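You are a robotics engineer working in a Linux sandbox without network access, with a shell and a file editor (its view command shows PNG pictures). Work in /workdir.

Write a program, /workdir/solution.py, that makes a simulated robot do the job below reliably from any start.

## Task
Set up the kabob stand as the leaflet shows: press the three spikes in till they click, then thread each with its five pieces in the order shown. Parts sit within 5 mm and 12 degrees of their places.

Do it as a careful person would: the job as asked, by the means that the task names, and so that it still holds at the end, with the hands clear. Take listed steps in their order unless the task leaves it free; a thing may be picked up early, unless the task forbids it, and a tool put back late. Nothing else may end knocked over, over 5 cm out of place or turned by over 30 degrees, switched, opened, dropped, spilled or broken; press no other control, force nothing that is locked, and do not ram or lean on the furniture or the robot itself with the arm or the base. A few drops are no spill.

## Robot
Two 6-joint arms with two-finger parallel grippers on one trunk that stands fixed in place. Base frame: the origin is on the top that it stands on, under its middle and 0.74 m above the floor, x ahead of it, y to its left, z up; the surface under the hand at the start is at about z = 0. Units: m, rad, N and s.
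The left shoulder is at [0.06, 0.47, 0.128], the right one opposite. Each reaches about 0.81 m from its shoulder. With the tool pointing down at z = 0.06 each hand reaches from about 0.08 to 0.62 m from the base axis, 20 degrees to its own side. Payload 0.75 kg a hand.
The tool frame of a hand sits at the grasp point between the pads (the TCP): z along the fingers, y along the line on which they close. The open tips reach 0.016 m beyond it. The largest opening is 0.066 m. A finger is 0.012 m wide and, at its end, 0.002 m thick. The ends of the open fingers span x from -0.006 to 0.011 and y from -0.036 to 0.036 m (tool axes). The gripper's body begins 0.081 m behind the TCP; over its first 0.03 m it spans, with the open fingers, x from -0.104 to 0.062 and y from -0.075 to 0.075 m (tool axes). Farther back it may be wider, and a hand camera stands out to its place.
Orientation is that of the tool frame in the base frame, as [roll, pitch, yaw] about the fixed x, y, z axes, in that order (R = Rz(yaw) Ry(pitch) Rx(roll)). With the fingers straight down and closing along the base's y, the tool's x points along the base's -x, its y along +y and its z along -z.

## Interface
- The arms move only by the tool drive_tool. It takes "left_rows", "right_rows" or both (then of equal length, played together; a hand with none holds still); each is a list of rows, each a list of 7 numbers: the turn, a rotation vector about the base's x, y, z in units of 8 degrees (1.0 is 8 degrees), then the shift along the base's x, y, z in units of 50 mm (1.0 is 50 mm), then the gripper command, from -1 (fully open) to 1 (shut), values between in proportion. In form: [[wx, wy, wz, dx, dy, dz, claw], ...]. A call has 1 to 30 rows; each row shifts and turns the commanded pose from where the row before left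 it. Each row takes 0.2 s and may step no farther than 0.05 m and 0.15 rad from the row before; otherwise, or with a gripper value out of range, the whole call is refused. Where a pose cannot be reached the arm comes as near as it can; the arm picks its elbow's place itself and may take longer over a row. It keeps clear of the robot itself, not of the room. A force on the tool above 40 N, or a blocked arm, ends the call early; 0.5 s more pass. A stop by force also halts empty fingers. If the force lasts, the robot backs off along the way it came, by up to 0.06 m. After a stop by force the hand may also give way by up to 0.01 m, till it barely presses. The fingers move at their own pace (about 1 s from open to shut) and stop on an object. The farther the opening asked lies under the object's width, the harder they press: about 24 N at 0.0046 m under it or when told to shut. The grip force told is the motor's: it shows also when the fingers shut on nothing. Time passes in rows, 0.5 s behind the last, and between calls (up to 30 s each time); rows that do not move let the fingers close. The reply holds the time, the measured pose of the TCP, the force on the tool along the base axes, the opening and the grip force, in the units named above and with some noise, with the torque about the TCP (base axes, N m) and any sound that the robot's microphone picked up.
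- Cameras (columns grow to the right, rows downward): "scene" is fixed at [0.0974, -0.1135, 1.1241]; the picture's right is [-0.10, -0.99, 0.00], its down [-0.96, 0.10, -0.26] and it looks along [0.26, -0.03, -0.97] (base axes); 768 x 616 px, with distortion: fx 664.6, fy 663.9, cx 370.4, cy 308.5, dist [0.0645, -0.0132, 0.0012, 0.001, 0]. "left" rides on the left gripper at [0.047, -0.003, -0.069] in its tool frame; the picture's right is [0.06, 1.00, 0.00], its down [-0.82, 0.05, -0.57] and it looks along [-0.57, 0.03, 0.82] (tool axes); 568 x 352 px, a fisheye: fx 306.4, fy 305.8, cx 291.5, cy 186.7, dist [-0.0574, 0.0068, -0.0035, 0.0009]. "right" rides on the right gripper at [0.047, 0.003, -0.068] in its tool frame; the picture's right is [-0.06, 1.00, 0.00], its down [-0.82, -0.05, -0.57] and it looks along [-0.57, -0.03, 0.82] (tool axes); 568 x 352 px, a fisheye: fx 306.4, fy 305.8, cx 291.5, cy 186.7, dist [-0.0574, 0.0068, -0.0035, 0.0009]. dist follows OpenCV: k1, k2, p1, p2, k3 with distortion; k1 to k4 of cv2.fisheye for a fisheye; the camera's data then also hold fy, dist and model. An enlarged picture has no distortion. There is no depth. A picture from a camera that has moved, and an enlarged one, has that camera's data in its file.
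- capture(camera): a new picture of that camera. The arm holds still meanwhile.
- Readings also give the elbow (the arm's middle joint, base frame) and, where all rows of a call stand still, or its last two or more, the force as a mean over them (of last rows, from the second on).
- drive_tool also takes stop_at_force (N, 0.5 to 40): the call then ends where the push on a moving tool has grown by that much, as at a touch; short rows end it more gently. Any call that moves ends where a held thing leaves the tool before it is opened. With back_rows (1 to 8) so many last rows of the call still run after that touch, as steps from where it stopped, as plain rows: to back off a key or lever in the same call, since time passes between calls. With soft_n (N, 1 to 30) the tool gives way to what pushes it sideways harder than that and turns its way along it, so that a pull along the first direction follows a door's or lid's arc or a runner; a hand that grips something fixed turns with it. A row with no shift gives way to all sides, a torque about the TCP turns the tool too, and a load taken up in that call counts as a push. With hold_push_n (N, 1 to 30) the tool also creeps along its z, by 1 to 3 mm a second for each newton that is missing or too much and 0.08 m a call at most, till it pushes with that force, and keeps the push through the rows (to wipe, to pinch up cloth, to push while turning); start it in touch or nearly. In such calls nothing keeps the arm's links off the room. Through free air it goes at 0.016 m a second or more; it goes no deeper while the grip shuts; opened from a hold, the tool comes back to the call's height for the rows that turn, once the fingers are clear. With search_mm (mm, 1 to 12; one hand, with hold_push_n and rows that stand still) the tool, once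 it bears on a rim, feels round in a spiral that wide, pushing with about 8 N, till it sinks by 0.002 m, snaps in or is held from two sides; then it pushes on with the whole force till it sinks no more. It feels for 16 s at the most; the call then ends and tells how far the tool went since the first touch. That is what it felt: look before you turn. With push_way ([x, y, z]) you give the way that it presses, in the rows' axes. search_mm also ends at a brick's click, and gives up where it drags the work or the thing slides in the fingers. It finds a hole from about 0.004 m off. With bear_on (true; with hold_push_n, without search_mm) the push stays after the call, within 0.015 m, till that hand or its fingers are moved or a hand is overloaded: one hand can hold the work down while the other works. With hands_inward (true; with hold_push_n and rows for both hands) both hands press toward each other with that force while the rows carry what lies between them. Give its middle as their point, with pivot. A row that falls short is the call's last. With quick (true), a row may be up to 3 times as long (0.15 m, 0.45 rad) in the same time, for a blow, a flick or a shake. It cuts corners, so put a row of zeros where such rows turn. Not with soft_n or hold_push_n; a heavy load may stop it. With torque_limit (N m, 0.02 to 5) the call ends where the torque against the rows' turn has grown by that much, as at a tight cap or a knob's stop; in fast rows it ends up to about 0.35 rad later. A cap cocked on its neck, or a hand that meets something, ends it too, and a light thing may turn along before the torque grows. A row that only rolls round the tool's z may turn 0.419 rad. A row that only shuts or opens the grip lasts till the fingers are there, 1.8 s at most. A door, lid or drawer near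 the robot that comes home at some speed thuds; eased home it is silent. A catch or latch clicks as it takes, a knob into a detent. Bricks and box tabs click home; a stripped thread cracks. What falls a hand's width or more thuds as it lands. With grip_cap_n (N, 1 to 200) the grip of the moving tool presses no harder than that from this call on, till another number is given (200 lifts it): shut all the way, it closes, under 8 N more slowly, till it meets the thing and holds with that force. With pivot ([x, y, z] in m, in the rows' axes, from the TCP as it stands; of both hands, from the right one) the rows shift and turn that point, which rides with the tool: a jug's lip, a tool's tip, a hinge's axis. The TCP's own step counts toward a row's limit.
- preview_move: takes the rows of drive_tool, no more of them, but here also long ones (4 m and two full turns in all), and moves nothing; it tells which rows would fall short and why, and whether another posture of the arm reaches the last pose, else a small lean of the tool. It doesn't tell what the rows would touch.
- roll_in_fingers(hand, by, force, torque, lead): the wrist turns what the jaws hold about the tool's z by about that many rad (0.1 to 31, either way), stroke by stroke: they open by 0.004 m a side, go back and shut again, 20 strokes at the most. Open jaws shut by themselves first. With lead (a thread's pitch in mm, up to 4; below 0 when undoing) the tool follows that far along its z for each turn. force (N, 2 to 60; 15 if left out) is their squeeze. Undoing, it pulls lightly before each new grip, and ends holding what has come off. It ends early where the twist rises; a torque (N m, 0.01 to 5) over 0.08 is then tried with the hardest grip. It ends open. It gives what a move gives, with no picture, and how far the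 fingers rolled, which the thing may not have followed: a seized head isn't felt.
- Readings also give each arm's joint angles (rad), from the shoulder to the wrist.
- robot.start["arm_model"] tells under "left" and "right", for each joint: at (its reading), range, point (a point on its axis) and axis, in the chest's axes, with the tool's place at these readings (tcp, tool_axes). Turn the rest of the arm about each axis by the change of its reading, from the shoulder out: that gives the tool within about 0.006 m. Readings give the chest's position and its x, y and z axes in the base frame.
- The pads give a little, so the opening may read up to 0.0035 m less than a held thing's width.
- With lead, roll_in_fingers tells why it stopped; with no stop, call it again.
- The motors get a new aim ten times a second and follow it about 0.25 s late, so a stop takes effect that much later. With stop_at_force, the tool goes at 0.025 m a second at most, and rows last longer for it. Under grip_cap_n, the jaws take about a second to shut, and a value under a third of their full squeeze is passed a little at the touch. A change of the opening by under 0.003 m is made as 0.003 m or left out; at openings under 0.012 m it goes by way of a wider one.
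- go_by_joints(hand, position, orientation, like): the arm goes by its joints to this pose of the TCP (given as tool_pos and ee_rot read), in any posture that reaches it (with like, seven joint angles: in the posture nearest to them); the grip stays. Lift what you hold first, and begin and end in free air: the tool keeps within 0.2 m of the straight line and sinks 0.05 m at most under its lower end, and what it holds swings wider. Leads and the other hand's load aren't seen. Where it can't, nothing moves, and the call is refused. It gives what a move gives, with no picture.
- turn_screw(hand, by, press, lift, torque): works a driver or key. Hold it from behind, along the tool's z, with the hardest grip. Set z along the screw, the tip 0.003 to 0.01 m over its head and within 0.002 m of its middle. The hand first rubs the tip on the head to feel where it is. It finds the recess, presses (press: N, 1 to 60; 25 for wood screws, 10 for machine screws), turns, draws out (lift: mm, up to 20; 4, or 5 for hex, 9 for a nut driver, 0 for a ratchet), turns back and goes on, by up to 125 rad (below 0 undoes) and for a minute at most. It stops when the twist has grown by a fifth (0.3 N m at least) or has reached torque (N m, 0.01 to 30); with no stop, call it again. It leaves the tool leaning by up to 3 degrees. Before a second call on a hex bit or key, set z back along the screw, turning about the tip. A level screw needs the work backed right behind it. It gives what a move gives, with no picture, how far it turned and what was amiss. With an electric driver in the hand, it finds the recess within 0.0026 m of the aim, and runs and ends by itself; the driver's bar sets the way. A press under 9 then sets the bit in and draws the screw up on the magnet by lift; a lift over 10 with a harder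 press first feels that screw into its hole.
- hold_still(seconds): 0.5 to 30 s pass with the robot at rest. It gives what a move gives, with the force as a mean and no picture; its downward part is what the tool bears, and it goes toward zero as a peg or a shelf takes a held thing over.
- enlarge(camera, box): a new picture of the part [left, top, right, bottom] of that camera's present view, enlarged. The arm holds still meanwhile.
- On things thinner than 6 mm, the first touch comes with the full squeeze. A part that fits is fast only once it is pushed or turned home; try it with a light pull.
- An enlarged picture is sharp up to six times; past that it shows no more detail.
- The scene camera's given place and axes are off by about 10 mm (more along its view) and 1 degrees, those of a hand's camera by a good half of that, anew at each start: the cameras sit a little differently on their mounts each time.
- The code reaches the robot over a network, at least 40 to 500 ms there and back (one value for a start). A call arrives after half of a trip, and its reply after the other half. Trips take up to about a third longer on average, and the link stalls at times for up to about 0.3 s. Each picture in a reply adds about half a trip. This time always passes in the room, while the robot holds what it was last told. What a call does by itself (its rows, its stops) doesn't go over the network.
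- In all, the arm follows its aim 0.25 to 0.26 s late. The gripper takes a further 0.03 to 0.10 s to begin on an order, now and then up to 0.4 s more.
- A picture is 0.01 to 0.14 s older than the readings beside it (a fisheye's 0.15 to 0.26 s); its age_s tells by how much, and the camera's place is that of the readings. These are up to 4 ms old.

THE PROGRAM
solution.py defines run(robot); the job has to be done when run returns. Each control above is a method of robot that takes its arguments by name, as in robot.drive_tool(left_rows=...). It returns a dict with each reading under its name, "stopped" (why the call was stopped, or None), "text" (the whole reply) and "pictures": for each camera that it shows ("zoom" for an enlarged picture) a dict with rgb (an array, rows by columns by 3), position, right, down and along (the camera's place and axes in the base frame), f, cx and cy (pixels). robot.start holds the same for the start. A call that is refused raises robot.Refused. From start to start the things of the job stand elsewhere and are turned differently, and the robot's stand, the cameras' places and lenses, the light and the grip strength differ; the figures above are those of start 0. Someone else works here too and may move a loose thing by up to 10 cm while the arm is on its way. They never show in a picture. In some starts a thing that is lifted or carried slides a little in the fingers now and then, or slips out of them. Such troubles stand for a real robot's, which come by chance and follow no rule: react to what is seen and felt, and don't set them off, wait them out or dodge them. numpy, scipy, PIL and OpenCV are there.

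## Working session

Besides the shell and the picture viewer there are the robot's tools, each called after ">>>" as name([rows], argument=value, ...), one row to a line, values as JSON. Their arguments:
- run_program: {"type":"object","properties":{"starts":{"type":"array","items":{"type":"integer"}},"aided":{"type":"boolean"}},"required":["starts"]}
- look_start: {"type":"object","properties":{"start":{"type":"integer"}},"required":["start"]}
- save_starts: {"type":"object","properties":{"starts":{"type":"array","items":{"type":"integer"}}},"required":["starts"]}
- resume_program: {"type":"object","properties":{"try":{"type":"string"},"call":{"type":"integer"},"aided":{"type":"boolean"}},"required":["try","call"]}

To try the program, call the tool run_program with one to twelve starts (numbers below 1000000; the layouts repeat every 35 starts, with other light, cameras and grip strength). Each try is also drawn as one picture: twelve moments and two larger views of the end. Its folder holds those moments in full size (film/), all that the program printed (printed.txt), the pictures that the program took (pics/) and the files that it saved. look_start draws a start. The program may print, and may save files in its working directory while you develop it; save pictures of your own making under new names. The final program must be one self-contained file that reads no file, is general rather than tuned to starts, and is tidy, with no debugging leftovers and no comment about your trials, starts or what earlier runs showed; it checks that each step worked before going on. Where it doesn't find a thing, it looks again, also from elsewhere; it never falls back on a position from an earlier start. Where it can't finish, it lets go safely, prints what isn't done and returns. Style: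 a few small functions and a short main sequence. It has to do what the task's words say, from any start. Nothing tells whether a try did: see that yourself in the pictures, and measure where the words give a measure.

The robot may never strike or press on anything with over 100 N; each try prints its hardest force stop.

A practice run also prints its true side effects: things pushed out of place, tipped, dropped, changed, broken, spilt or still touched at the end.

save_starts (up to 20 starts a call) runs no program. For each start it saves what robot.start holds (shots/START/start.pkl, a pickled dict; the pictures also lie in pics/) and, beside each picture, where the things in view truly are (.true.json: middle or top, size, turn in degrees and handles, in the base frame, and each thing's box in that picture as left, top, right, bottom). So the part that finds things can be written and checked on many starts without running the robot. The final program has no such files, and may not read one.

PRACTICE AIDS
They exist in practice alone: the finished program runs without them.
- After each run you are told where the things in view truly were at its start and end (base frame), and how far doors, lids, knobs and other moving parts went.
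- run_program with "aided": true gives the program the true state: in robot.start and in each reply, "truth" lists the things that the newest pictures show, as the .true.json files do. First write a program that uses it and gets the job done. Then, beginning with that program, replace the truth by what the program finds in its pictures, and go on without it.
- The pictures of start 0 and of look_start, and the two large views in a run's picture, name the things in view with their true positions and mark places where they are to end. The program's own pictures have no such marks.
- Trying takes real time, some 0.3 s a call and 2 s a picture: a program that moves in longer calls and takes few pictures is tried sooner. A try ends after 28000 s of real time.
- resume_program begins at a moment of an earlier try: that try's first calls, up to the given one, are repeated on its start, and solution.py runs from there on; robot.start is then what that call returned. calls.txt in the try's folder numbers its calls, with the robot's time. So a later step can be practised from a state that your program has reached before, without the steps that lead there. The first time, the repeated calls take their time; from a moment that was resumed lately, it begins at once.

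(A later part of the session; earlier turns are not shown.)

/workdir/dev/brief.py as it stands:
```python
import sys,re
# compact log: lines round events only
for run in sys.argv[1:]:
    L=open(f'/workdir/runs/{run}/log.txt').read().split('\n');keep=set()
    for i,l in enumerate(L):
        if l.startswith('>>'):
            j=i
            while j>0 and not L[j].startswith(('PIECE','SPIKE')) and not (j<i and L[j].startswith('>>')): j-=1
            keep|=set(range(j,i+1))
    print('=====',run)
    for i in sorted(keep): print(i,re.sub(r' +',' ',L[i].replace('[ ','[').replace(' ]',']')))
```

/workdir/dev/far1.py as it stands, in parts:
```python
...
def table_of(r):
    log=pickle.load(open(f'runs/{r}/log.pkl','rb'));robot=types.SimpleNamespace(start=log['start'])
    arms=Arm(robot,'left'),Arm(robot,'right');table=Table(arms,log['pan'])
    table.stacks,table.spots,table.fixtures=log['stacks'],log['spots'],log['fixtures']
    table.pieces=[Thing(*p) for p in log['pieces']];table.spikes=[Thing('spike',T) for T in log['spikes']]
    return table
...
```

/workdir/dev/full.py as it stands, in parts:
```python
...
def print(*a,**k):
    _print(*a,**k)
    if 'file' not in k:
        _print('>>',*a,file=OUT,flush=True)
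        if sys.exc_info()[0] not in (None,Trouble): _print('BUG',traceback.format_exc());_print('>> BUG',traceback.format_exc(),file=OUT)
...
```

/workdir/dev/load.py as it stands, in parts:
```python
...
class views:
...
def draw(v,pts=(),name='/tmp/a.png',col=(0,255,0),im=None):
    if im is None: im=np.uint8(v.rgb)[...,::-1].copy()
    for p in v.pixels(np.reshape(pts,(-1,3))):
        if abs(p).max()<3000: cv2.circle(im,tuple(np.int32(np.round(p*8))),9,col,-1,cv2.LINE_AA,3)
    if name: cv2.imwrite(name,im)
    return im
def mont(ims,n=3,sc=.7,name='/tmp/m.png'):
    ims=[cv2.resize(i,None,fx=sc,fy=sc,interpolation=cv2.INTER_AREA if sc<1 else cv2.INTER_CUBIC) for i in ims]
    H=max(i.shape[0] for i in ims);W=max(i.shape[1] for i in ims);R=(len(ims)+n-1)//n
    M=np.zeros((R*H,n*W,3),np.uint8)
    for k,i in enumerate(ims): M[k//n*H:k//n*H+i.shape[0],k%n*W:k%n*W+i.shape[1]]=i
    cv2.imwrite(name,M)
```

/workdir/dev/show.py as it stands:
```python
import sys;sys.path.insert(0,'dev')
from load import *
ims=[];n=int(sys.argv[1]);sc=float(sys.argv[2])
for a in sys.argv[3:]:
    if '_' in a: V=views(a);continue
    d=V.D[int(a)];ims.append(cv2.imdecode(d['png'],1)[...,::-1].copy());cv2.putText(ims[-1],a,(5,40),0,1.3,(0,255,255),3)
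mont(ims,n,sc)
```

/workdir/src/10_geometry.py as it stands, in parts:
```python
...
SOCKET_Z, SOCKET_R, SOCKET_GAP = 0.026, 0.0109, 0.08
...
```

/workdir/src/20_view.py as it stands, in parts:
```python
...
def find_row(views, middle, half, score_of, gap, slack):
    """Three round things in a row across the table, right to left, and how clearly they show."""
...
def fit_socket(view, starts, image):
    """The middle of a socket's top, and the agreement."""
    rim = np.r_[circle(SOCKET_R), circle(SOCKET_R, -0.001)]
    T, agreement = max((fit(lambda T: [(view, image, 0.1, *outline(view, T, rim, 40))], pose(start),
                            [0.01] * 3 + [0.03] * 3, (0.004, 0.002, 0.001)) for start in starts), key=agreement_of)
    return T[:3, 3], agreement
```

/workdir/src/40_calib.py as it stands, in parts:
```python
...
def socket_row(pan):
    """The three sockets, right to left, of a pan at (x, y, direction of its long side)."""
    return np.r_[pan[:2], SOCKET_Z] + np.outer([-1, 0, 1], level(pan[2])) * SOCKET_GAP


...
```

>>> run_program(starts=[1237,1229,1238,1239,1240,1241,1242,1244,1245,1247])

```text
start 1237: the simulator could not run this start; take another

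start 1229: the program ran to its end; ended at 2357 s after 1601 calls; force stops 0; side effects: none; picture: runs/041_start1229/film.png
truly, at the start (base frame, m): iron drip pan middle [0.311, -0.196, 0.013], turned -88.0 degrees; zucchini wheel middle [0.438, -0.413, 0.014], turned -97.0 degrees; beef meatball middle [0.46, 0.033, 0.016], turned -151.0 degrees; red onion wheel middle [0.281, -0.449, 0.013], turned 173.0 degrees; paneer cube middle [0.226, 0.299, 0.018], turned 60.0 degrees; yellow tomato middle [0.097, -0.237, 0.015], turned 37.0 degrees; red onion wheel middle [0.34, -0.485, 0.013], turned -88.0 degrees; paneer cube middle [0.179, 0.223, 0.019], turned 23.0 degrees; yellow tomato middle [0.218, -0.451, 0.019], turned 63.0 degrees; zucchini wheel middle [0.54, -0.529, 0.01], turned 51.0 degrees; beef meatball middle [0.368, 0.167, 0.028], turned -87.0 degrees; zucchini wheel middle [0.442, -0.234, 0.01], turned -79.0 degrees; beef meatball middle [0.177, 0.166, 0.016], turned -49.0 degrees; red onion wheel middle [0.148, -0.587, 0.009], turned 45.0 degrees; paneer cube middle [0.169, -0.218, 0.013], turned 146.0 degrees; yellow tomato middle [0.465, -0.659, 0.015], turned 86.0 degrees
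truly, at the end (base frame, m): iron drip pan middle [0.311, -0.196, 0.013], turned -88.0 degrees; zucchini wheel middle [0.311, -0.196, 0.11], turned -82.0 degrees; beef meatball middle [0.313, -0.275, 0.065], turned -176.0 degrees; red onion wheel middle [0.313, -0.276, 0.09], turned -106.0 degrees; paneer cube middle [0.308, -0.115, 0.111], turned -88.0 degrees; yellow tomato middle [0.308, -0.116, 0.138], turned -41.0 degrees; red onion wheel middle [0.311, -0.195, 0.038], turned -66.0 degrees; paneer cube middle [0.313, -0.275, 0.111], turned 2.0 degrees; yellow tomato middle [0.31, -0.196, 0.085], turned -4.0 degrees; zucchini wheel middle [0.313, -0.275, 0.039], turned 175.0 degrees; beef meatball middle [0.31, -0.196, 0.136], turned -141.0 degrees; zucchini wheel middle [0.308, -0.116, 0.039], turned -179.0 degrees; beef meatball middle [0.308, -0.116, 0.065], turned 98.0 degrees; red onion wheel middle [0.309, -0.115, 0.09], turned 129.0 degrees; paneer cube middle [0.311, -0.195, 0.058], turned 1.0 degrees; yellow tomato middle [0.313, -0.276, 0.138], turned -121.0 degrees
the fingers do not get down beside the meatball
the fingers do not get down beside the meatball
the fingers do not get down beside the meatball
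the fingers do not get down beside the tomato
the fingers do not get down beside the tomato
done: three spikes clicked in, five pieces seen seated on each

start 1238: the program ran to its end; ended at 2065 s after 1461 calls; force stops 0; side effects: none; picture: runs/041_start1238/film.png
truly, at the start (base frame, m): iron drip pan middle [0.387, -0.117, 0.013], turned -93.0 degrees; zucchini wheel middle [0.488, -0.363, 0.014], turned -97.0 degrees; beef meatball middle [0.302, 0.314, 0.028], turned -86.0 degrees; red onion wheel middle [0.125, -0.311, 0.009], turned -123.0 degrees; paneer cube middle [0.352, 0.333, 0.025], turned 71.0 degrees; yellow tomato middle [0.211, -0.268, 0.015], turned 40.0 degrees; red onion wheel middle [0.39, -0.435, 0.013], turned -88.0 degrees; paneer cube middle [0.275, 0.031, 0.013], turned 132.0 degrees; yellow tomato middle [0.287, -0.531, 0.019], turned 78.0 degrees; zucchini wheel middle [0.506, -0.265, 0.01], turned -58.0 degrees; beef meatball middle [0.406, 0.235, 0.028], turned -84.0 degrees; zucchini wheel middle [0.562, -0.407, 0.01], turned -133.0 degrees; beef meatball middle [0.26, 0.125, 0.028], turned -80.0 degrees; red onion wheel middle [0.378, -0.571, 0.009], turned -6.0 degrees; paneer cube middle [0.43, 0.158, 0.025], turned -38.0 degrees; yellow tomato middle [0.48, -0.514, 0.019], turned -33.0 degrees
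truly, at the end (base frame, m): iron drip pan middle [0.386, -0.116, 0.013], turned -93.0 degrees; zucchini wheel middle [0.386, -0.117, 0.11], turned -10.0 degrees; beef meatball middle [0.391, -0.036, 0.065], turned -173.0 degrees; red onion wheel middle [0.391, -0.037, 0.09], turned 135.0 degrees; paneer cube middle [0.39, -0.037, 0.111], turned -1.0 degrees; yellow tomato middle [0.391, -0.037, 0.138], turned -1.0 degrees; red onion wheel middle [0.387, -0.117, 0.038], turned -116.0 degrees; paneer cube middle [0.382, -0.196, 0.111], turned 87.0 degrees; yellow tomato middle [0.382, -0.196, 0.138], turned 124.0 degrees; zucchini wheel middle [0.39, -0.036, 0.039], turned -116.0 degrees; beef meatball middle [0.386, -0.117, 0.136], turned -93.0 degrees; zucchini wheel middle [0.381, -0.196, 0.039], turned -138.0 degrees; beef meatball middle [0.382, -0.196, 0.065], turned -91.0 degrees; red onion wheel middle [0.381, -0.196, 0.09], turned 105.0 degrees; paneer cube middle [0.386, -0.116, 0.058], turned -92.0 degrees; yellow tomato middle [0.386, -0.117, 0.085], turned 24.0 degrees
the fingers do not get down beside the onion
done: three spikes clicked in, five pieces seen seated on each

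start 1239: the program ran to its end; ended at 2004 s after 1690 calls; force stops 0; side effects: none; picture: runs/041_start1239/film.png
truly, at the start (base frame, m): iron drip pan middle [0.374, -0.12, 0.013], turned -90.0 degrees; zucchini wheel middle [0.488, -0.363, 0.014], turned -97.0 degrees; beef meatball middle [0.415, 0.045, 0.016], turned 173.0 degrees; red onion wheel middle [0.196, -0.579, 0.009], turned -60.0 degrees; paneer cube middle [0.333, 0.335, 0.013], turned 19.0 degrees; yellow tomato middle [0.244, -0.277, 0.015], turned -176.0 degrees; red onion wheel middle [0.39, -0.435, 0.013], turned -88.0 degrees; paneer cube middle [0.22, 0.101, 0.013], turned -38.0 degrees; yellow tomato middle [0.329, -0.514, 0.019], turned 109.0 degrees; zucchini wheel middle [0.506, -0.213, 0.01], turned 118.0 degrees; beef meatball middle [0.42, 0.195, 0.028], turned -88.0 degrees; zucchini wheel middle [0.375, -0.356, 0.014], turned 53.0 degrees; beef meatball middle [0.471, 0.047, 0.016], turned 11.0 degrees; red onion wheel middle [0.109, -0.314, 0.009], turned 157.0 degrees; paneer cube middle [0.296, 0.156, 0.025], turned -113.0 degrees; yellow tomato middle [0.157, -0.225, 0.015], turned -159.0 degrees
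truly, at the end (base frame, m): iron drip pan middle [0.374, -0.12, 0.013], turned -90.0 degrees; zucchini wheel middle [0.374, -0.2, 0.039], turned -56.0 degrees; beef meatball middle [0.375, -0.2, 0.065], turned 130.0 degrees; red onion wheel middle [0.374, -0.2, 0.089], turned 118.0 degrees; paneer cube middle [0.373, -0.04, 0.111], turned 1.0 degrees; yellow tomato middle [0.373, -0.12, 0.085], turned 59.0 degrees; red onion wheel middle [0.374, -0.12, 0.038], turned -22.0 degrees; paneer cube middle [0.373, -0.2, 0.11], turned -89.0 degrees; yellow tomato middle [0.373, -0.2, 0.137], turned -169.0 degrees; zucchini wheel middle [0.374, -0.04, 0.039], turned 22.0 degrees; beef meatball middle [0.374, -0.04, 0.065], turned -102.0 degrees; zucchini wheel middle [0.373, -0.121, 0.11], turned 38.0 degrees; beef meatball middle [0.374, -0.121, 0.136], turned 37.0 degrees; red onion wheel middle [0.374, -0.04, 0.09], turned 48.0 degrees; paneer cube middle [0.374, -0.12, 0.058], turned 179.0 degrees; yellow tomato middle [0.373, -0.04, 0.138], turned 89.0 degrees
the right arm was stopped on its way: stopped in row 7 (right hand): the held thing left the tool; the commanded pose is now the measured one
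the meatball is not on its spike; looking again
the fingers do not get down beside the onion
the fingers do not get down beside the onion
the fingers do not get down beside the onion
the fingers did not close on the paneer
a paneer is not where it was seen; looking again
done: three spikes clicked in, five pieces seen seated on each

start 1240: the program ran to its end; ended at 2060 s after 1532 calls; force stops 0; side effects: none; picture: runs/041_start1240/film.png
truly, at the start (base frame, m): iron drip pan middle [0.334, -0.048, 0.013], turned -90.0 degrees; zucchini wheel middle [0.438, -0.313, 0.014], turned -97.0 degrees; beef meatball middle [0.44, 0.117, 0.016], turned -98.0 degrees; red onion wheel middle [0.276, -0.239, 0.009], turned 157.0 degrees; paneer cube middle [0.177, 0.312, 0.018], turned 10.0 degrees; yellow tomato middle [0.377, -0.22, 0.015], turned 127.0 degrees; red onion wheel middle [0.34, -0.385, 0.013], turned -88.0 degrees; paneer cube middle [0.236, 0.211, 0.025], turned 86.0 degrees; yellow tomato middle [0.374, -0.446, 0.019], turned -52.0 degrees; zucchini wheel middle [0.359, -0.544, 0.01], turned -54.0 degrees; beef meatball middle [0.362, 0.261, 0.028], turned -92.0 degrees; zucchini wheel middle [0.619, -0.45, 0.01], turned 152.0 degrees; beef meatball middle [0.331, 0.1, 0.016], turned 157.0 degrees; red onion wheel middle [0.127, -0.21, 0.009], turned -42.0 degrees; paneer cube middle [0.534, 0.255, 0.013], turned -75.0 degrees; yellow tomato middle [0.563, -0.373, 0.015], turned -153.0 degrees
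truly, at the end (base frame, m): iron drip pan middle [0.334, -0.048, 0.013], turned -90.0 degrees; zucchini wheel middle [0.334, 0.032, 0.039], turned -68.0 degrees; beef meatball middle [0.333, -0.048, 0.136], turned -72.0 degrees; red onion wheel middle [0.333, -0.048, 0.038], turned 158.0 degrees; paneer cube middle [0.334, 0.032, 0.111], turned 90.0 degrees; yellow tomato middle [0.335, 0.032, 0.138], turned 118.0 degrees; red onion wheel middle [0.334, -0.128, 0.09], turned -17.0 degrees; paneer cube middle [0.334, -0.047, 0.058], turned 0.0 degrees; yellow tomato middle [0.334, -0.128, 0.138], turned 56.0 degrees; zucchini wheel middle [0.333, -0.128, 0.039], turned 44.0 degrees; beef meatball middle [0.334, 0.032, 0.065], turned -73.0 degrees; zucchini wheel middle [0.334, -0.048, 0.11], turned -142.0 degrees; beef meatball middle [0.334, -0.127, 0.065], turned 129.0 degrees; red onion wheel middle [0.335, 0.032, 0.09], turned 18.0 degrees; paneer cube middle [0.334, -0.128, 0.111], turned 179.0 degrees; yellow tomato middle [0.334, -0.048, 0.085], turned -138.0 degrees
the onion has moved
the zucchini has left its place in the hand
done: three spikes clicked in, five pieces seen seated on each

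start 1241: the simulator could not run this start; take another

start 1242: the program ran to its end; ended at 2045 s after 1652 calls; force stops 0; side effects: none; picture: runs/041_start1242/film.png
truly, at the start (base frame, m): iron drip pan middle [0.404, -0.171, 0.013], turned -82.0 degrees; zucchini wheel middle [0.488, -0.413, 0.014], turned -97.0 degrees; beef meatball middle [0.184, 0.217, 0.016], turned 155.0 degrees; red onion wheel middle [0.264, -0.075, 0.009], turned -59.0 degrees; paneer cube middle [0.266, 0.011, 0.018], turned 76.0 degrees; yellow tomato middle [0.315, -0.471, 0.019], turned 81.0 degrees; red onion wheel middle [0.39, -0.485, 0.013], turned -88.0 degrees; paneer cube middle [0.386, 0.217, 0.025], turned 77.0 degrees; yellow tomato middle [0.256, -0.212, 0.015], turned -103.0 degrees; zucchini wheel middle [0.188, -0.626, 0.01], turned 117.0 degrees; beef meatball middle [0.42, 0.145, 0.028], turned -88.0 degrees; zucchini wheel middle [0.308, -0.402, 0.014], turned -98.0 degrees; beef meatball middle [0.474, 0.012, 0.016], turned 139.0 degrees; red onion wheel middle [0.45, -0.561, 0.013], turned 81.0 degrees; paneer cube middle [0.312, 0.286, 0.013], turned 4.0 degrees; yellow tomato middle [0.64, -0.395, 0.015], turned -171.0 degrees
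truly, at the end (base frame, m): iron drip pan middle [0.404, -0.172, 0.013], turned -82.0 degrees; zucchini wheel middle [0.404, -0.171, 0.11], turned -89.0 degrees; beef meatball middle [0.404, -0.172, 0.136], turned 82.0 degrees; red onion wheel middle [0.392, -0.092, 0.09], turned -88.0 degrees; paneer cube middle [0.416, -0.25, 0.111], turned 9.0 degrees; yellow tomato middle [0.415, -0.251, 0.138], turned 121.0 degrees; red onion wheel middle [0.403, -0.171, 0.038], turned -105.0 degrees; paneer cube middle [0.403, -0.171, 0.058], turned 100.0 degrees; yellow tomato middle [0.392, -0.092, 0.138], turned -102.0 degrees; zucchini wheel middle [0.416, -0.251, 0.039], turned -54.0 degrees; beef meatball middle [0.393, -0.093, 0.065], turned -80.0 degrees; zucchini wheel middle [0.393, -0.092, 0.039], turned -148.0 degrees; beef meatball middle [0.415, -0.251, 0.065], turned 117.0 degrees; red onion wheel middle [0.416, -0.25, 0.09], turned 152.0 degrees; paneer cube middle [0.392, -0.092, 0.111], turned 9.0 degrees; yellow tomato middle [0.404, -0.171, 0.085], turned 124.0 degrees
the fingers do not get down beside the zucchini
the fingers do not get down beside the zucchini
the fingers do not get down beside the zucchini
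done: three spikes clicked in, five pieces seen seated on each

start 1244: the program ran to its end; ended at 1908 s after 1540 calls; force stops 0; side effects: none; picture: runs/041_start1244/film.png
truly, at the start (base frame, m): iron drip pan middle [0.4, -0.08, 0.013], turned -87.0 degrees; zucchini wheel middle [0.488, -0.363, 0.014], turned -97.0 degrees; beef meatball middle [0.455, 0.355, 0.016], turned -110.0 degrees; red onion wheel middle [0.622, -0.453, 0.009], turned 119.0 degrees; paneer cube middle [0.332, 0.359, 0.013], turned -56.0 degrees; yellow tomato middle [0.363, -0.263, 0.015], turned -90.0 degrees; red onion wheel middle [0.39, -0.435, 0.013], turned -88.0 degrees; paneer cube middle [0.208, -0.027, 0.013], turned 144.0 degrees; yellow tomato middle [0.331, -0.378, 0.019], turned -121.0 degrees; zucchini wheel middle [0.649, -0.358, 0.01], turned -107.0 degrees; beef meatball middle [0.42, 0.195, 0.028], turned -88.0 degrees; zucchini wheel middle [0.301, -0.465, 0.014], turned -141.0 degrees; beef meatball middle [0.251, 0.273, 0.028], turned -132.0 degrees; red onion wheel middle [0.173, -0.301, 0.009], turned -89.0 degrees; paneer cube middle [0.256, 0.143, 0.025], turned -174.0 degrees; yellow tomato middle [0.389, -0.38, 0.019], turned 74.0 degrees
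truly, at the end (base frame, m): iron drip pan middle [0.4, -0.08, 0.013], turned -87.0 degrees; zucchini wheel middle [0.399, -0.081, 0.11], turned -94.0 degrees; beef meatball middle [0.395, 0.0, 0.065], turned -113.0 degrees; red onion wheel middle [0.404, -0.16, 0.09], turned -160.0 degrees; paneer cube middle [0.395, -0.001, 0.111], turned -86.0 degrees; yellow tomato middle [0.395, 0.0, 0.138], turned -133.0 degrees; red onion wheel middle [0.399, -0.08, 0.038], turned -144.0 degrees; paneer cube middle [0.404, -0.159, 0.111], turned 93.0 degrees; yellow tomato middle [0.399, -0.08, 0.085], turned -88.0 degrees; zucchini wheel middle [0.396, 0.0, 0.039], turned -155.0 degrees; beef meatball middle [0.405, -0.16, 0.065], turned 152.0 degrees; zucchini wheel middle [0.404, -0.16, 0.039], turned -99.0 degrees; beef meatball middle [0.399, -0.08, 0.136], turned -80.0 degrees; red onion wheel middle [0.396, 0.0, 0.09], turned -129.0 degrees; paneer cube middle [0.4, -0.079, 0.058], turned 93.0 degrees; yellow tomato middle [0.404, -0.16, 0.138], turned 108.0 degrees
the meatball does not go onto its spike
the meatball is not on its spike; looking again
done: three spikes clicked in, five pieces seen seated on each

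start 1245: the program ran to its end; ended at 2130 s after 1540 calls; force stops 0; side effects: none; picture: runs/041_start1245/film.png
truly, at the start (base frame, m): iron drip pan middle [0.354, -0.141, 0.013], turned -88.0 degrees; zucchini wheel middle [0.428, -0.432, 0.014], turned -97.0 degrees; beef meatball middle [0.464, 0.108, 0.016], turned -65.0 degrees; red onion wheel middle [0.168, -0.324, 0.009], turned -26.0 degrees; paneer cube middle [0.312, 0.308, 0.013], turned 112.0 degrees; yellow tomato middle [0.278, -0.496, 0.019], turned -94.0 degrees; red onion wheel middle [0.33, -0.504, 0.013], turned -88.0 degrees; paneer cube middle [0.155, -0.114, 0.013], turned 4.0 degrees; yellow tomato middle [0.339, -0.637, 0.015], turned 64.0 degrees; zucchini wheel middle [0.463, -0.213, 0.01], turned 98.0 degrees; beef meatball middle [0.327, 0.135, 0.028], turned -93.0 degrees; zucchini wheel middle [0.253, -0.557, 0.014], turned -73.0 degrees; beef meatball middle [0.192, -0.211, 0.016], turned -107.0 degrees; red onion wheel middle [0.242, -0.321, 0.009], turned -42.0 degrees; paneer cube middle [0.127, 0.055, 0.013], turned -69.0 degrees; yellow tomato middle [0.628, -0.464, 0.015], turned -99.0 degrees
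truly, at the end (base frame, m): iron drip pan middle [0.354, -0.141, 0.013], turned -88.0 degrees; zucchini wheel middle [0.353, -0.141, 0.11], turned -95.0 degrees; beef meatball middle [0.354, -0.14, 0.136], turned 112.0 degrees; red onion wheel middle [0.354, -0.141, 0.038], turned 24.0 degrees; paneer cube middle [0.351, -0.061, 0.111], turned 93.0 degrees; yellow tomato middle [0.353, -0.141, 0.085], turned -41.0 degrees; red onion wheel middle [0.356, -0.221, 0.09], turned -26.0 degrees; paneer cube middle [0.355, -0.221, 0.111], turned 2.0 degrees; yellow tomato middle [0.356, -0.222, 0.138], turned 109.0 degrees; zucchini wheel middle [0.351, -0.061, 0.039], turned -38.0 degrees; beef meatball middle [0.352, -0.061, 0.065], turned -129.0 degrees; zucchini wheel middle [0.355, -0.221, 0.039], turned 91.0 degrees; beef meatball middle [0.355, -0.221, 0.065], turned -82.0 degrees; red onion wheel middle [0.351, -0.061, 0.09], turned -63.0 degrees; paneer cube middle [0.353, -0.141, 0.058], turned 91.0 degrees; yellow tomato middle [0.352, -0.061, 0.138], turned -37.0 degrees
the fingers do not get down beside the zucchini
the fingers do not get down beside the zucchini
the fingers do not get down beside the paneer
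the right arm was stopped on its way: stopped in row 5 (right hand): the held thing left the tool; the commanded pose is now the measured one
the paneer is not on its spike; looking again
done: three spikes clicked in, five pieces seen seated on each

start 1247: the program ran to its end; ended at 2332 s after 1858 calls; force stops 0; side effects: none; picture: runs/041_start1247/film.png
truly, at the start (base frame, m): iron drip pan middle [0.34, -0.154, 0.013], turned -92.0 degrees; zucchini wheel middle [0.488, -0.363, 0.014], turned -97.0 degrees; beef meatball middle [0.359, 0.12, 0.028], turned -107.0 degrees; red onion wheel middle [0.223, -0.191, 0.009], turned -156.0 degrees; paneer cube middle [0.363, 0.236, 0.025], turned -179.0 degrees; yellow tomato middle [0.232, -0.522, 0.015], turned 128.0 degrees; red onion wheel middle [0.39, -0.435, 0.013], turned -88.0 degrees; paneer cube middle [0.222, 0.232, 0.013], turned -152.0 degrees; yellow tomato middle [0.144, -0.217, 0.015], turned -97.0 degrees; zucchini wheel middle [0.456, -0.462, 0.014], turned -2.0 degrees; beef meatball middle [0.42, 0.195, 0.028], turned -88.0 degrees; zucchini wheel middle [0.322, -0.513, 0.014], turned 65.0 degrees; beef meatball middle [0.349, 0.057, 0.016], turned 94.0 degrees; red onion wheel middle [0.377, -0.609, 0.009], turned -10.0 degrees; paneer cube middle [0.332, 0.332, 0.013], turned 127.0 degrees; yellow tomato middle [0.503, -0.162, 0.015], turned -169.0 degrees
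truly, at the end (base frame, m): iron drip pan middle [0.398, -0.15, 0.013], turned -91.0 degrees; zucchini wheel middle [0.399, -0.07, 0.039], turned -67.0 degrees; beef meatball middle [0.399, -0.149, 0.136], turned -101.0 degrees; red onion wheel middle [0.399, -0.069, 0.09], turned 171.0 degrees; paneer cube middle [0.397, -0.229, 0.111], turned 90.0 degrees; yellow tomato middle [0.397, -0.231, 0.138], turned -110.0 degrees; red onion wheel middle [0.398, -0.15, 0.038], turned -67.0 degrees; paneer cube middle [0.399, -0.15, 0.058], turned 91.0 degrees; yellow tomato middle [0.399, -0.15, 0.085], turned 154.0 degrees; zucchini wheel middle [0.398, -0.15, 0.11], turned 81.0 degrees; beef meatball middle [0.399, -0.069, 0.065], turned -77.0 degrees; zucchini wheel middle [0.397, -0.23, 0.039], turned -164.0 degrees; beef meatball middle [0.397, -0.23, 0.065], turned 41.0 degrees; red onion wheel middle [0.398, -0.23, 0.09], turned 107.0 degrees; paneer cube middle [0.399, -0.07, 0.111], turned -1.0 degrees; yellow tomato middle [0.399, -0.071, 0.138], turned 179.0 degrees
the pan has moved; looking again
the meatball does not go onto its spike
the meatball is not on its spike; looking again
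the fingers do not get down beside the tomato
the fingers do not get down beside the tomato
done: three spikes clicked in, five pieces seen seated on each
```

```bash
cd /workdir; ls runs | grep 041; ls -la runs/041_start1237 runs/041_start1241 2>&1 | head -20; df -h /workdir | tail -1; free -m | head -2; python3 dev/brief.py 041_start1244 041_start1247 | cut -c1-120
```

```text
041_start1229
041_start1237
041_start1238
041_start1239
041_start1240
041_start1241
041_start1242
041_start1244
041_start1245
041_start1247
runs/041_start1237:
total 304
drwxr-xr-x   4 agent agent   4096 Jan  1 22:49 .
drwxr-xr-x 102 agent agent   4096 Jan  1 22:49 ..
drwxr-xr-x   2 agent agent  69632 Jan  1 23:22 .link
-rw-r--r--   1 agent agent 105043 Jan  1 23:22 drives.txt
-rw-r--r--   1 agent agent   3834 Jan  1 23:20 log.txt
drwxr-xr-x   2 agent agent  20480 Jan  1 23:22 pics
-rw-r--r--   1 agent agent    462 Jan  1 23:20 printed.txt
-rw-r--r--   1 agent agent  84088 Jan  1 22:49 solution.py

runs/041_start1241:
total 320
drwxr-xr-x   4 agent agent   4096 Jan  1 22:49 .
drwxr-xr-x 102 agent agent   4096 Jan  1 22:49 ..
drwxr-xr-x   2 agent agent  69632 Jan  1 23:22 .link
-rw-r--r--   1 agent agent 125375 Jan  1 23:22 drives.txt
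-rw-r--r--   1 agent agent   7717 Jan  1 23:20 log.txt
drwxr-xr-x   2 agent agent  16384 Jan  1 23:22 pics
-rw-r--r--   1 agent agent    210 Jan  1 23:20 printed.txt
/dev/vda        252G   13G   70G  15% /
               total        used        free      shared  buff/cache   available
Mem:            3984         311        3743          13         106        3673
===== 041_start1244
177 PIECE 4 1 meatball left [-80. 40. 0.] direct 1558.5
178  pregrasp [-0.1 -0.8 0.4] 0.67
179  grip [-0.4 0.3 -1.4] 0.0345 1.7
180  in hand [2.3 0.7 -5.1] [0. 0. -0.] 0.89 0.0345
181  in hand [-0.6 -0.1 2.5] [-0. 0. 0.] 0.9 0.0345
182  in hand [1. -0.1 -0.8] [-0. 0. -0.] 0.89 0.0345
183  tip [-0.8 0.6 1.2] 0.97
184  thread left [-57. 40. 0.] drop 0.01
185  in hand [-3.3 0.1 -3.2] [0. 0. -0.] 0.78 0.0322
186 >> the meatball does not go onto its spike
187  seated [-2. -1. -5.9] [-0.1 -0.1 -0.1] 0.23
188  seated [-3.5 3.9 -2.5] [-0.5 0.1 0.1] 0.43
189  seated [-3.8 1.2 -3.4] [-0.4 -0.3 0.] 0.25
190 >> the meatball is not on its spike; looking again
205 PIECE 4 2 tomato right [60. 25. 0.] direct 1838.0
206  pregrasp [0.1 -0.2 1.2] 1.0
207  grip [-0.1 -0.3 -2.] 0.0316 6.0
208  in hand [-0.9 -1.3 0.9] [-0. -0. -0.] 0.97 0.0313
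209  in hand [-0.2 0.6 0.1] [2.1 -0. -1.] 0.97 0.0313
210  in hand [-0.2 0.1 0.1] [-0. -0. 0.] 0.97 0.0313
211  tip [0.7 -0.6 1.] 0.96
212  thread right [22. 25. 3.] drop 0.002
213  in hand [0. -0. -0.6] [ 2.1 -11.5 -1.] 0.98 0.0309
214  seated [-1.4 -0.4 2.] [0.9 -0. 0.3] 0.98
215 >> done: three spikes clicked in, five pieces seen seated on each
===== 041_start1247
3 SPIKE 0 1 left [10. 46. 0.]
4  socket [2.8 -1.3 0.2] 1.0
5  pregrasp [0.3 1.9 1.3] 0.9
6  grip [-1.6 -0. -3.6] 0.0046 32.6
7  in hand [-0.2 0.6 -0.1] [0.1 -0. -0.1] 0.58 0.0046
8  in hand [0.2 0.6 -0.1] [-0.2 0.1 0.2] 0.64 0.0046
9 >> the pan has moved; looking again
110 PIECE 1 2 meatball left [-70. 40. 0.] direct 1332.4
111  pregrasp [1.4 -0.5 1.] 0.83
112  grip [0.4 -0.5 -0.8] 0.0306 9.7
113  in hand [4.5 1.1 1.4] [-3.5 -29.8 3.] 0.96 0.0322
114 >> the meatball does not go onto its spike
115  seated [0.3 6.8 -3.7] [0.3 0.1 0.1] 0.26
116  seated [-3.5 3.6 -5.] [0.1 0. -0.] 0.29
117  seated [-5.8 0.2 -4.] [0. -0. -0.] 0.24
118 >> the meatball is not on its spike; looking again
204 PIECE 4 0 tomato right [-80. 30. 0.] direct 2043.2
205  pregrasp [-0.5 0.7 -0.2] 1.0
206 >> the fingers do not get down beside the tomato
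208 PIECE 4 0 tomato right [-0. 20. 0.] direct 2080.9
209  pregrasp [-0.6 -0.5 -0.4] 1.0
210 >> the fingers do not get down beside the tomato
236 PIECE 4 2 tomato right [20. 20. 0.] direct 2263.7
237  pregrasp [-0.4 -0.7 1.1] 1.0
238  grip [-0.5 -0.7 -1.8] 0.0324 4.6
239  in hand [-0.2 -0.6 1.] [-0. 2.3 -0.] 0.97 0.0324
240  in hand [-0.5 0. 2.] [0. 2.3 -0.] 0.9 0.0324
241  in hand [0.8 0.1 -1.6] [-2.1 -2.3 1.] 0.92 0.0324
242  tip [0.2 -0.2 1.1] 0.94
243  thread right [10. 22. -2.] drop 0.002
244  in hand [-0.6 0.1 -0.2] [0. -4.6 0.] 0.97 0.0322
245  seated [-0.7 -1.2 1.5] [0.4 -0.2 -0.2] 0.96
246 >> done: three spikes clicked in, five pieces seen seated on each
```

```bash
cd /workdir && cut -c1-110 runs/041_start1237/log.txt | tr -s ' ' | sed -n '3,75p'; tail -1 runs/041_start1237/drives.txt | cut -c1-60; cat runs/041_start1241/printed.txt; tail -5 runs/041_start1241/log.txt | cut -c1-110;  tail -1 runs/041_start1241/drives.txt | cut -c1-60
```

```text
 inspect spike left [ 0.0009 -0.0008 0.0039] [-0.016 0.008 1. ] 0.95
 inspect spike right [0.0028 0.0001 0.0012] [-0. 0.009 1. ] 0.96
SPIKE 0 0 right [50. 46. 0.]
 socket [-0. -0.1 2.1] 1.0
 pregrasp [-1. -0.7 3.7] 0.97
 grip [-0.3 -0.9 -3. ] 0.0046 32.9
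 in hand [-0.8 0.9 -0.4] [ 0.1 0.1 -0. ] 0.67 0.0046
 in hand [ 0.2 0.9 -0. ] [-0.1 0. 0.1] 0.65 0.0046
 pressed True [-7.2 -4.9 17.3] [ 0.3348 -0.2637 0.0498]
SPIKE 1 1 left [ 0. 52. -0.]
 socket [ 2.2 -1.8 3.3] 0.49
 socket [ 5. -6.8 1.5] 0.69
>> a socket is not where it was seen; looking again
 pan [ 0.3349 -0.1783 1.579 ]
 inspect spike left [-0.0012 -0.0007 0.0007] [-0.012 0.005 1. ] 0.95
SPIKE 1 1 left [ 0. 52. 0.]
 socket [-0.3 -3.1 3.4] 0.71
 socket [ 0.7 -4.8 2.7] 0.85
 pregrasp [-0.2 1.4 1.7] 0.85
 grip [ 0.1 0. -0.8] 0.0046 33.2
 in hand [-0.2 0.1 -0.2] [ 0.1 0. -0.1] 0.77 0.0046
 in hand [ 0.4 -1.4 -0.4] [-0. -0.4 0.1] 0.66 0.0046
 searched [ 3.6 -5. 15.7] None
 in hand [-4. 0.3 -3. ] [-0.1 0.6 0.1] 0.56 0.0046
 in hand [ 0.1 0.4 -0.1] [ 0.1 0.2 -0.1] 0.55 0.0046
 searched [0.3 4.7 5.6] stopped in row 5 (left hand): it sank and bears again, or is held from two sides; the
 pressed True [-0.7 3.6 16.4] [ 0.3338 -0.1724 0.0491]
 inspect spike left [ 0.0002 -0.0005 0.005 ] [-0.015 0.004 1. ] 0.94
SPIKE 2 2 left [ 0. 46. 0.]
 socket [-0.8 -1.3 2.2] 0.9
 pregrasp [-0.3 0.7 1.4] 0.86
 grip [ 0.6 -0.9 -1.1] 0.0046 33.2
 in hand [-0.6 0. -0.1] [ 0.1 -0.4 -0.1] 0.7 0.0046
 in hand [ 0.2 -1.2 -0. ] [-0. -0.4 0. ] 0.81 0.0046
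 searched [ 4.2 -5.9 16.2] None
 in hand [-3.6 0.2 -3.8] [ 0.1 0.3 -0.1] 0.49 0.0046
 in hand [-3.7 0.8 -3.6] [-0.1 0.3 0.1] 0.53 0.0046
 searched [ 2.6 1. 17.6] None
 in hand [10.2 -2.2 10.5] [ 0.3 -0. -0.3] 0.47 0.0046
 in hand [23.8 -1.7 24.1] [-0.1 -0.2 0.1] 0.42 0.0046
 searched [-9.5 -0.3 5.2] stopped in row 5 (left hand): it sank and bears again, or is held from two sides; 
 pressed False [-4. 7.1 35.3] [ 0.3184 -0.1135 0.0402]
 in hand [22.7 0.9 21.2] [ 0.4 0.1 -0.4] 0.56 0.0046
 in hand [0.6 0.1 0.1] [ 0.1 -0. -0.1] 0.47 0.0046
 pressed False [-4.1 7.9 34.8] [ 0.3291 -0.1047 0.0527]
 in hand [ 7.4 -0.2 7.1] [ 0. 0.2 -0. ] 0.46 0.0044
 in hand [-1.1 -0.5 -0.2] [-0. -0.1 0. ] 0.39 0.0044
 pressed False [-4.6 8.8 34.9] [ 0.3328 -0.1028 0.0599]
 in hand [-1.2 0.2 -0.3] [-0.2 -0.1 0.2] 0.37 0.0028
>> the spike has left its place in the hand; looking again
 pan [ 0.3348 -0.1814 1.579 ]
 guess [ 0.319 -0.071 0.019] [-0.58 -0.81 0.05] 0.65
 inspect spike right [ 0.0001 -0.0003 0.0011] [-0.589 -0.807 0.054] 0.86
 inspect spike right [ 0. 0.0006 -0.0008] [-0.582 -0.812 0.053] 0.84
 inspect spike right [0.0003 0.0005 0.0001] [-0.584 -0.81 0.05 ] 0.85
 from three sides [ 0.32 -0.07 0.018] [-0.584 -0.81 0.055] 0.85
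>> no arm can bring a spike to the pan; looking again
 pan [ 0.3348 -0.1814 1.579 ]
>> no arm can bring a spike to the pan; looking again
 pan [ 0.3348 -0.1814 1.579 ]
>> no arm can bring a spike to the pan; looking again
 pan [ 0.3348 -0.1814 1.579 ]
>> no arm can bring a spike to the pan; looking again
 pan [ 0.3348 -0.1814 1.579 ]
>> no arm can bring a spike to the pan; looking again
 pan [ 0.3348 -0.1814 1.579 ]
>> no arm can bring a spike to the pan; looking again
 pan [ 0.3348 -0.1814 1.579 ]
>> no arm can bring a spike to the pan; looking again
1993.1 l [428.7 297.1 284.7] lead [0] [0] [ 0.87 -0.6   1.58
the onion has moved
the right arm was stopped on its way: stopped in row 6 (right hand): the held thing left the tool; the commanded pose is now the measured one
the zucchini is not on its spike; looking again
>> the right arm was stopped on its way: stopped in row 6 (right hand): the held thing left the tool; the comm
  seated [-0.9  2.9  0.1] [-0.  -1.3  0. ] 0.31
  seated [-0.1  2.3 -1. ] [ 1.5 -0.  -0. ] 0.26
  seated [ 1.3  0.1 -1.6] [ 1.9 -0.5  0.1] 0.44
>> the zucchini is not on its spike; looking again
1853.9 r [ 136.  -197.1  287.1] lead [0] [0] [1.19 2.97 2.31
```

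```bash
cd /workdir && head -2 runs/041_start1237/log.txt; head -2 runs/040_start1237/log.txt; ls runs/041_start1237/pics | grep png | sed -n '60,125p' | tr '\n' ' '; cat runs/041_start1237/pics/$(ls runs/041_start1237/pics | grep json | sed -n 70p) | cut -c1-600; python3 -c "
import json
for t in json.load(open('shots/12/pics/000_scene.true.json'))['things'][:1]: print(t)"; grep -n "^[0-9.]* l" runs/041_start1237/drives.txt | awk '$1+0>0' | python3 -c "
import sys,re
for l in sys.stdin:
    g=re.findall(r'\[([^\]]*)\]',l);p=[float(x) for x in g[0].split()];t=float(l.split(':')[1].split()[0])
    if p[2]<75 and p[1]<0 and t<900: print(t,[round(x) for x in p],[round(float(x)) for x in g[3].split()],end=' | ')
" | cut -c1-3000
```

```text
right 19 [ 0.3  0.5 -0.4 -4.1 -0.5  0.8] [0.3 3.2 3.6] [ 0.4  0.2 -0.5] miss [0.28 0.59 0.93] [0.33 0.47 0.15 0.01] [ 0.335  -0.1788  1.5794]
left 11 [-0.5 -0.3 -0.5  1.8 -2.   1.2] [  3.1   4.8 -11.9] [ 0.7  0.  -0.3] miss [0.13 0.32 0.57] [0.08 0.12 0.06 0.02] [ 0.3347 -0.1778  1.5787]
right 20 [ 0.2  0.3 -0.3 -4.1 -0.5  0.7] [0.4 3.2 3.7] [ 0.4  0.1 -0.5] miss [0.22 0.45 0.7 ] [0.24 0.48 0.22 0.04] [ 0.3354 -0.1788  1.5816]
left 11 [-0.6 -0.8  0.3  1.8 -2.3  1.2] [  3.2   4.9 -12.1] [ 0.8 -0.1 -0.3] miss [0.17 0.3  0.52] [0.13 0.1  0.03 0.01] [ 0.3347 -0.1752  1.5816]
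1092_zoom.png 1095_zoom.png 109_zoom.png 1101_zoom.png 1104_zoom.png 1107_zoom.png 1110_zoom.png 1113_zoom.png 1116_zoom.png 1119_zoom.png 111_zoom.png 1122_zoom.png 1127_zoom.png 1130_zoom.png 1133_zoom.png 1136_zoom.png 1139_zoom.png 1142_zoom.png 1145_zoom.png 1148_zoom.png 1154_zoom.png 1157_zoom.png 115_zoom.png 1160_zoom.png 1163_zoom.png 1166_zoom.png 117_zoom.png 123_zoom.png 125_zoom.png 129_zoom.png 131_zoom.png 135_zoom.png 137_zoom.png 140_zoom.png 143_zoom.png 146_zoom.png 148_zoom.png 152_zoom.png 154_zoom.png 157_zoom.png 159_zoom.png 163_zoom.png 165_zoom.png 172_zoom.png 175_zoom.png 179_zoom.png 182_zoom.png 185_zoom.png 189_zoom.png 192_zoom.png 195_zoom.png 201_zoom.png 204_zoom.png 207_zoom.png 211_zoom.png 214_zoom.png 217_zoom.png 220_zoom.png 224_zoom.png 229_zoom.png 233_zoom.png 245_zoom.png 263_zoom.png 273_zoom.png 286_zoom.png 288_zoom.png {"position": [0.2888, -0.2, 0.3627], "right": [-0.9924, 0.1152, 0.0441], "down": [0.1229, 0.8913, 0.4364], "along": [0.011, 0.4386, -0.8986], "f": 788.7, "cx": 259.5, "cy": 577.0, "age_s": 0.245}
{'name': 'iron drip pan', 'centre': [0.329, -0.172, 0.013], 'size': [0.26, 0.13, 0.026], 'yaw': -89.0, 'tilt': 0, 'foot_top_z': [0.0, 0.026], 'box': [294, 196, 436, 273]}
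489.3 [330, -168, 64] [1, 0, 2] | 490.8 [327, -167, 46] [0, -1, 1] | 492.3 [327, -167, 45] [0, -1, 1] | 494.1 [327, -168, 50] [-2, 3, -1] | 495.6 [327, -167, 65] [0, -2, -3] | 624.5 [326, -168, 62] [1, 0, 0] | 625.9 [324, -169, 46] [1, -1, 2] | 627.4 [324, -169, 45] [0, -1, 1] | 629.4 [324, -170, 49] [-2, 5, 0] | 630.8 [323, -169, 64] [1, -1, -3] | 691.2 [326, -174, 74] [0, 0, 1] | 692.4 [327, -174, 73] [0, 0, 0] | 693.5 [327, -174, 69] [0, -1, 1] | 694.7 [327, -173, 64] [1, -1, 1] | 695.8 [327, -173, 59] [1, -1, 1] | 697.0 [327, -174, 59] [-2, 1, 6] | 698.1 [328, -175, 59] [-3, 7, 8] | 699.7 [327, -174, 59] [3, -7, 6] | 701.4 [327, -173, 59] [-1, 2, 2] | 719.3 [330, -179, 55] [0, 0, 8] | 720.8 [329, -177, 55] [3, -6, 6] | 722.4 [329, -175, 55] [-2, 4, 2] | 723.8 [330, -175, 61] [-2, 5, 0] | 725.3 [330, -174, 69] [1, -1, -4] | 749.4 [330, -173, 72] [0, 0, 1] | 750.5 [330, -172, 67] [0, 0, 1] | 751.8 [331, -172, 61] [1, 1, 1] | 753.0 [330, -172, 56] [-1, 4, 3] | 754.1 [330, -173, 56] [-2, 5, 5] | 755.3 [330, -174, 56] [0, 1, 7] | 756.9 [330, -175, 56] [1, -1, 5] | 758.5 [330, -174, 56] [1, 0, 4] | 772.3 [330, -168, 41] [1, -1, 8] | 773.9 [330, -168, 41] [1, -3, -3] | 775.2 [330, -168, 42] [-2, 5, 0] | 776.5 [330, -168, 42] [-2, 3, 3] | 778.0 [330, -168, 40] [1, -1, 2] | 779.3 [330, -168, 40] [-2, 6, 2] | 780.8 [330, -167, 40] [-2, 6, 5] | 782.1 [330, -168, 39] [-2, 3, 5] | 783.5 [330, -167, 39] [-5, 13, 10] | 784.9 [330, -167, 39] [-1, 3, 12] | 786.2 [330, -167, 39] [-1, 1, 9] | 787.5 [330, -167, 39] [-3, 10, 13] | 788.9 [330, -167, 39] [-3, 10, 15] | 790.3 [330, -166, 38] [-1, 4, 16] | 792.6 [330, -167, 38] [0, -1, -6] | 793.9 [330, -167, 39] [0, 2, -2] | 795.2 [331, -170, 49] [0, 1, -2] | 796.5 [330, -168, 72] [1, -1, -3] | 826.8 [324, -92, 62] [0, -1, 2] | 828.0 [323,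 -90, 48] [1, -1, 2] | 829.4 [323, -90, 47] [0, 0, 2] | 831.3 [324, -91, 53] [-2, 2, 0] | 832.7 [323, -90, 70] [0, -1, -4] | 892.6 [325, -92, 71] [0, 0, 1] | 893.8 [323, -94, 64] [-1, 1, 0] | 895.0 [325, -94, 61] [1, -1, 2] | 896.2 [325, -95, 61] [1, 0, 9] | 897.8 [324, -95, 61] [1, -3, 5] | 899.5 [324, -94, 61] [-1, 2, 1] | 
```

```bash
cd /workdir && python3 - <<'E'
import sys;sys.path.insert(0,'dev')
from load import *
fs=sorted(glob.glob('runs/041_start1237/pics/*zoom.png'),key=lambda f:int(f.split('/')[-1].split('_')[0]))
sel=[]
for f in fs:
    j=json.load(open(f[:-4]+'.json'))
    if j['position'][2]<0.215 and -0.25<j['position'][1]<-0.03 and j['position'][0]<0.4: sel.append(f)
print([f.split('/')[-1] for f in sel])
ims=[cv2.putText(cv2.imread(f),f.split('/')[-1][:4],(5,40),0,1.3,(0,255,255),3)[:512,:640] for f in sel[3:19]]
mont(ims,4,.4)
E
cp /tmp/m.png /tmp/m1.png; python3 dev/show.py 4 .4 040_start1237 33 35 37 39 41 43 45 47
```

```text
['322_zoom.png', '398_zoom.png', '438_zoom.png', '440_zoom.png', '458_zoom.png', '467_zoom.png', '469_zoom.png', '581_zoom.png', '583_zoom.png', '598_zoom.png', '650_zoom.png', '660_zoom.png', '662_zoom.png', '700_zoom.png']
```

View /tmp/m1.png

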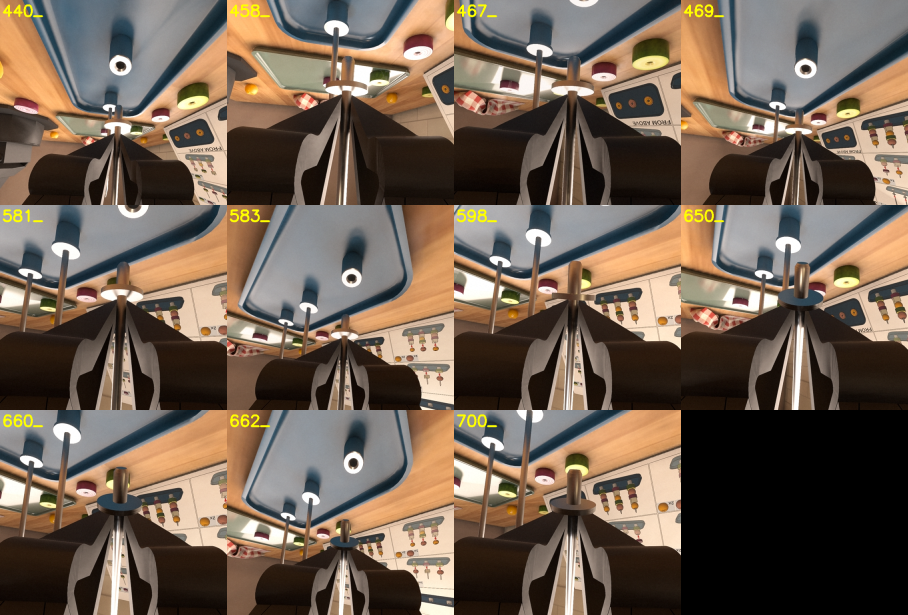

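View /tmp/m.png

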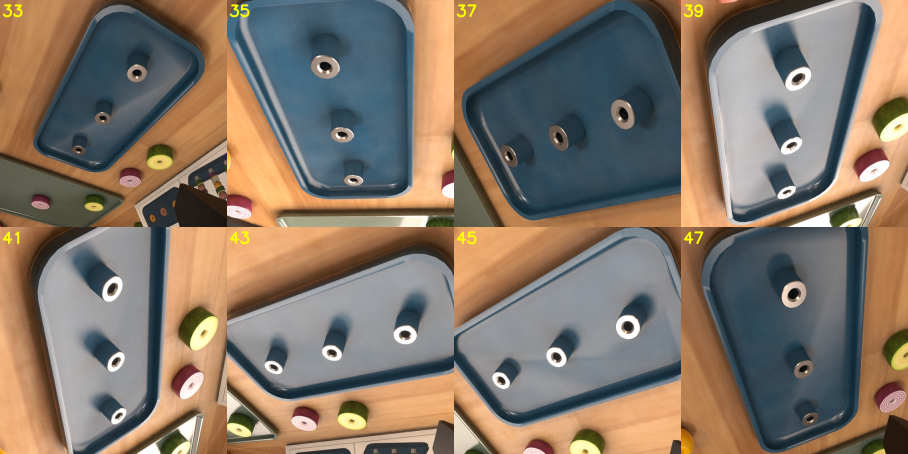

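```bash
cd /workdir && cat > /tmp/a.py <<'E'
import sys;sys.path.insert(0,'dev')
from far1 import *
V=views('040_start1237');t=table_of('040_start1237');ims=[]
for i in range(33,48,2):
    v=V[i];row,score=find_row([v],socket_row(t.pan)[1],0.2,socket_score,SOCKET_GAP,0.006)
    s=f'{i} {score:.2f}'
    for near,S in zip(row,socket_row(t.pan)):
        s+=f' | {norm(near-S)*1000:.0f}'
        for im in (v.not_blue,v.edgy,v.hue):
            p,a=fit_socket(v,[near],im);s+=f' {a:.2f}'
    print(s)
    if i in (39,43): ims+=[np.uint8(np.clip((v.not_blue+.7)*300,0,255))[...,None].repeat(3,2),draw(v,row,name=None)]
mont(ims,4,.45)
E
python3 /tmp/a.py; grep -h "^left\|^right" runs/04*/log.txt | awk '{print $2}' | sort -n | uniq -c | tr '\n' ' '; grep -h "^left\|^right" runs/04*/log.txt runs/039*/log.txt| sed 's/.*\] \[\(.*\)\] \[.*\] miss.*/\1/' | awk '{for(i=1;i<=3;i++){s[i]+=$i*$i; if($i*$i>m[i])m[i]=$i*$i};n++} END{for(i=1;i<=3;i++) print sqrt(s[i]/n), sqrt(m[i])}'
```

```text
33 0.33 | 40 0.57 0.47 0.45 | 29 0.62 0.45 0.47 | 23 0.95 0.70 0.17
35 0.63 | 25 1.00 0.77 0.65 | 16 1.00 0.98 0.68 | 10 0.93 1.00 0.80
37 0.57 | 7 0.89 1.00 1.00 | 7 1.00 1.00 1.00 | 6 1.00 1.00 1.00
39 0.19 | 10 0.82 1.00 1.00 | 4 0.58 0.95 1.00 | 3 0.53 0.96 1.00
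41 0.19 | 62 0.16 0.34 0.38 | 63 0.19 0.26 0.30 | 64 0.27 0.30 0.34
43 0.19 | 76 0.22 0.27 0.28 | 72 0.21 0.27 0.27 | 69 0.29 0.33 0.37
45 0.20 | 2 0.57 1.00 1.00 | 2 0.67 1.00 1.00 | 1 0.64 0.95 1.00
47 0.51 | 2 1.00 1.00 0.93 | 2 1.00 1.00 1.00 | 1 1.00 1.00 0.95
      1 10       2 11       2 19       2 20       1 21       3 22       3 23      26 24 3.45309 7
4.10532 9.8
5.54596 12.1
```

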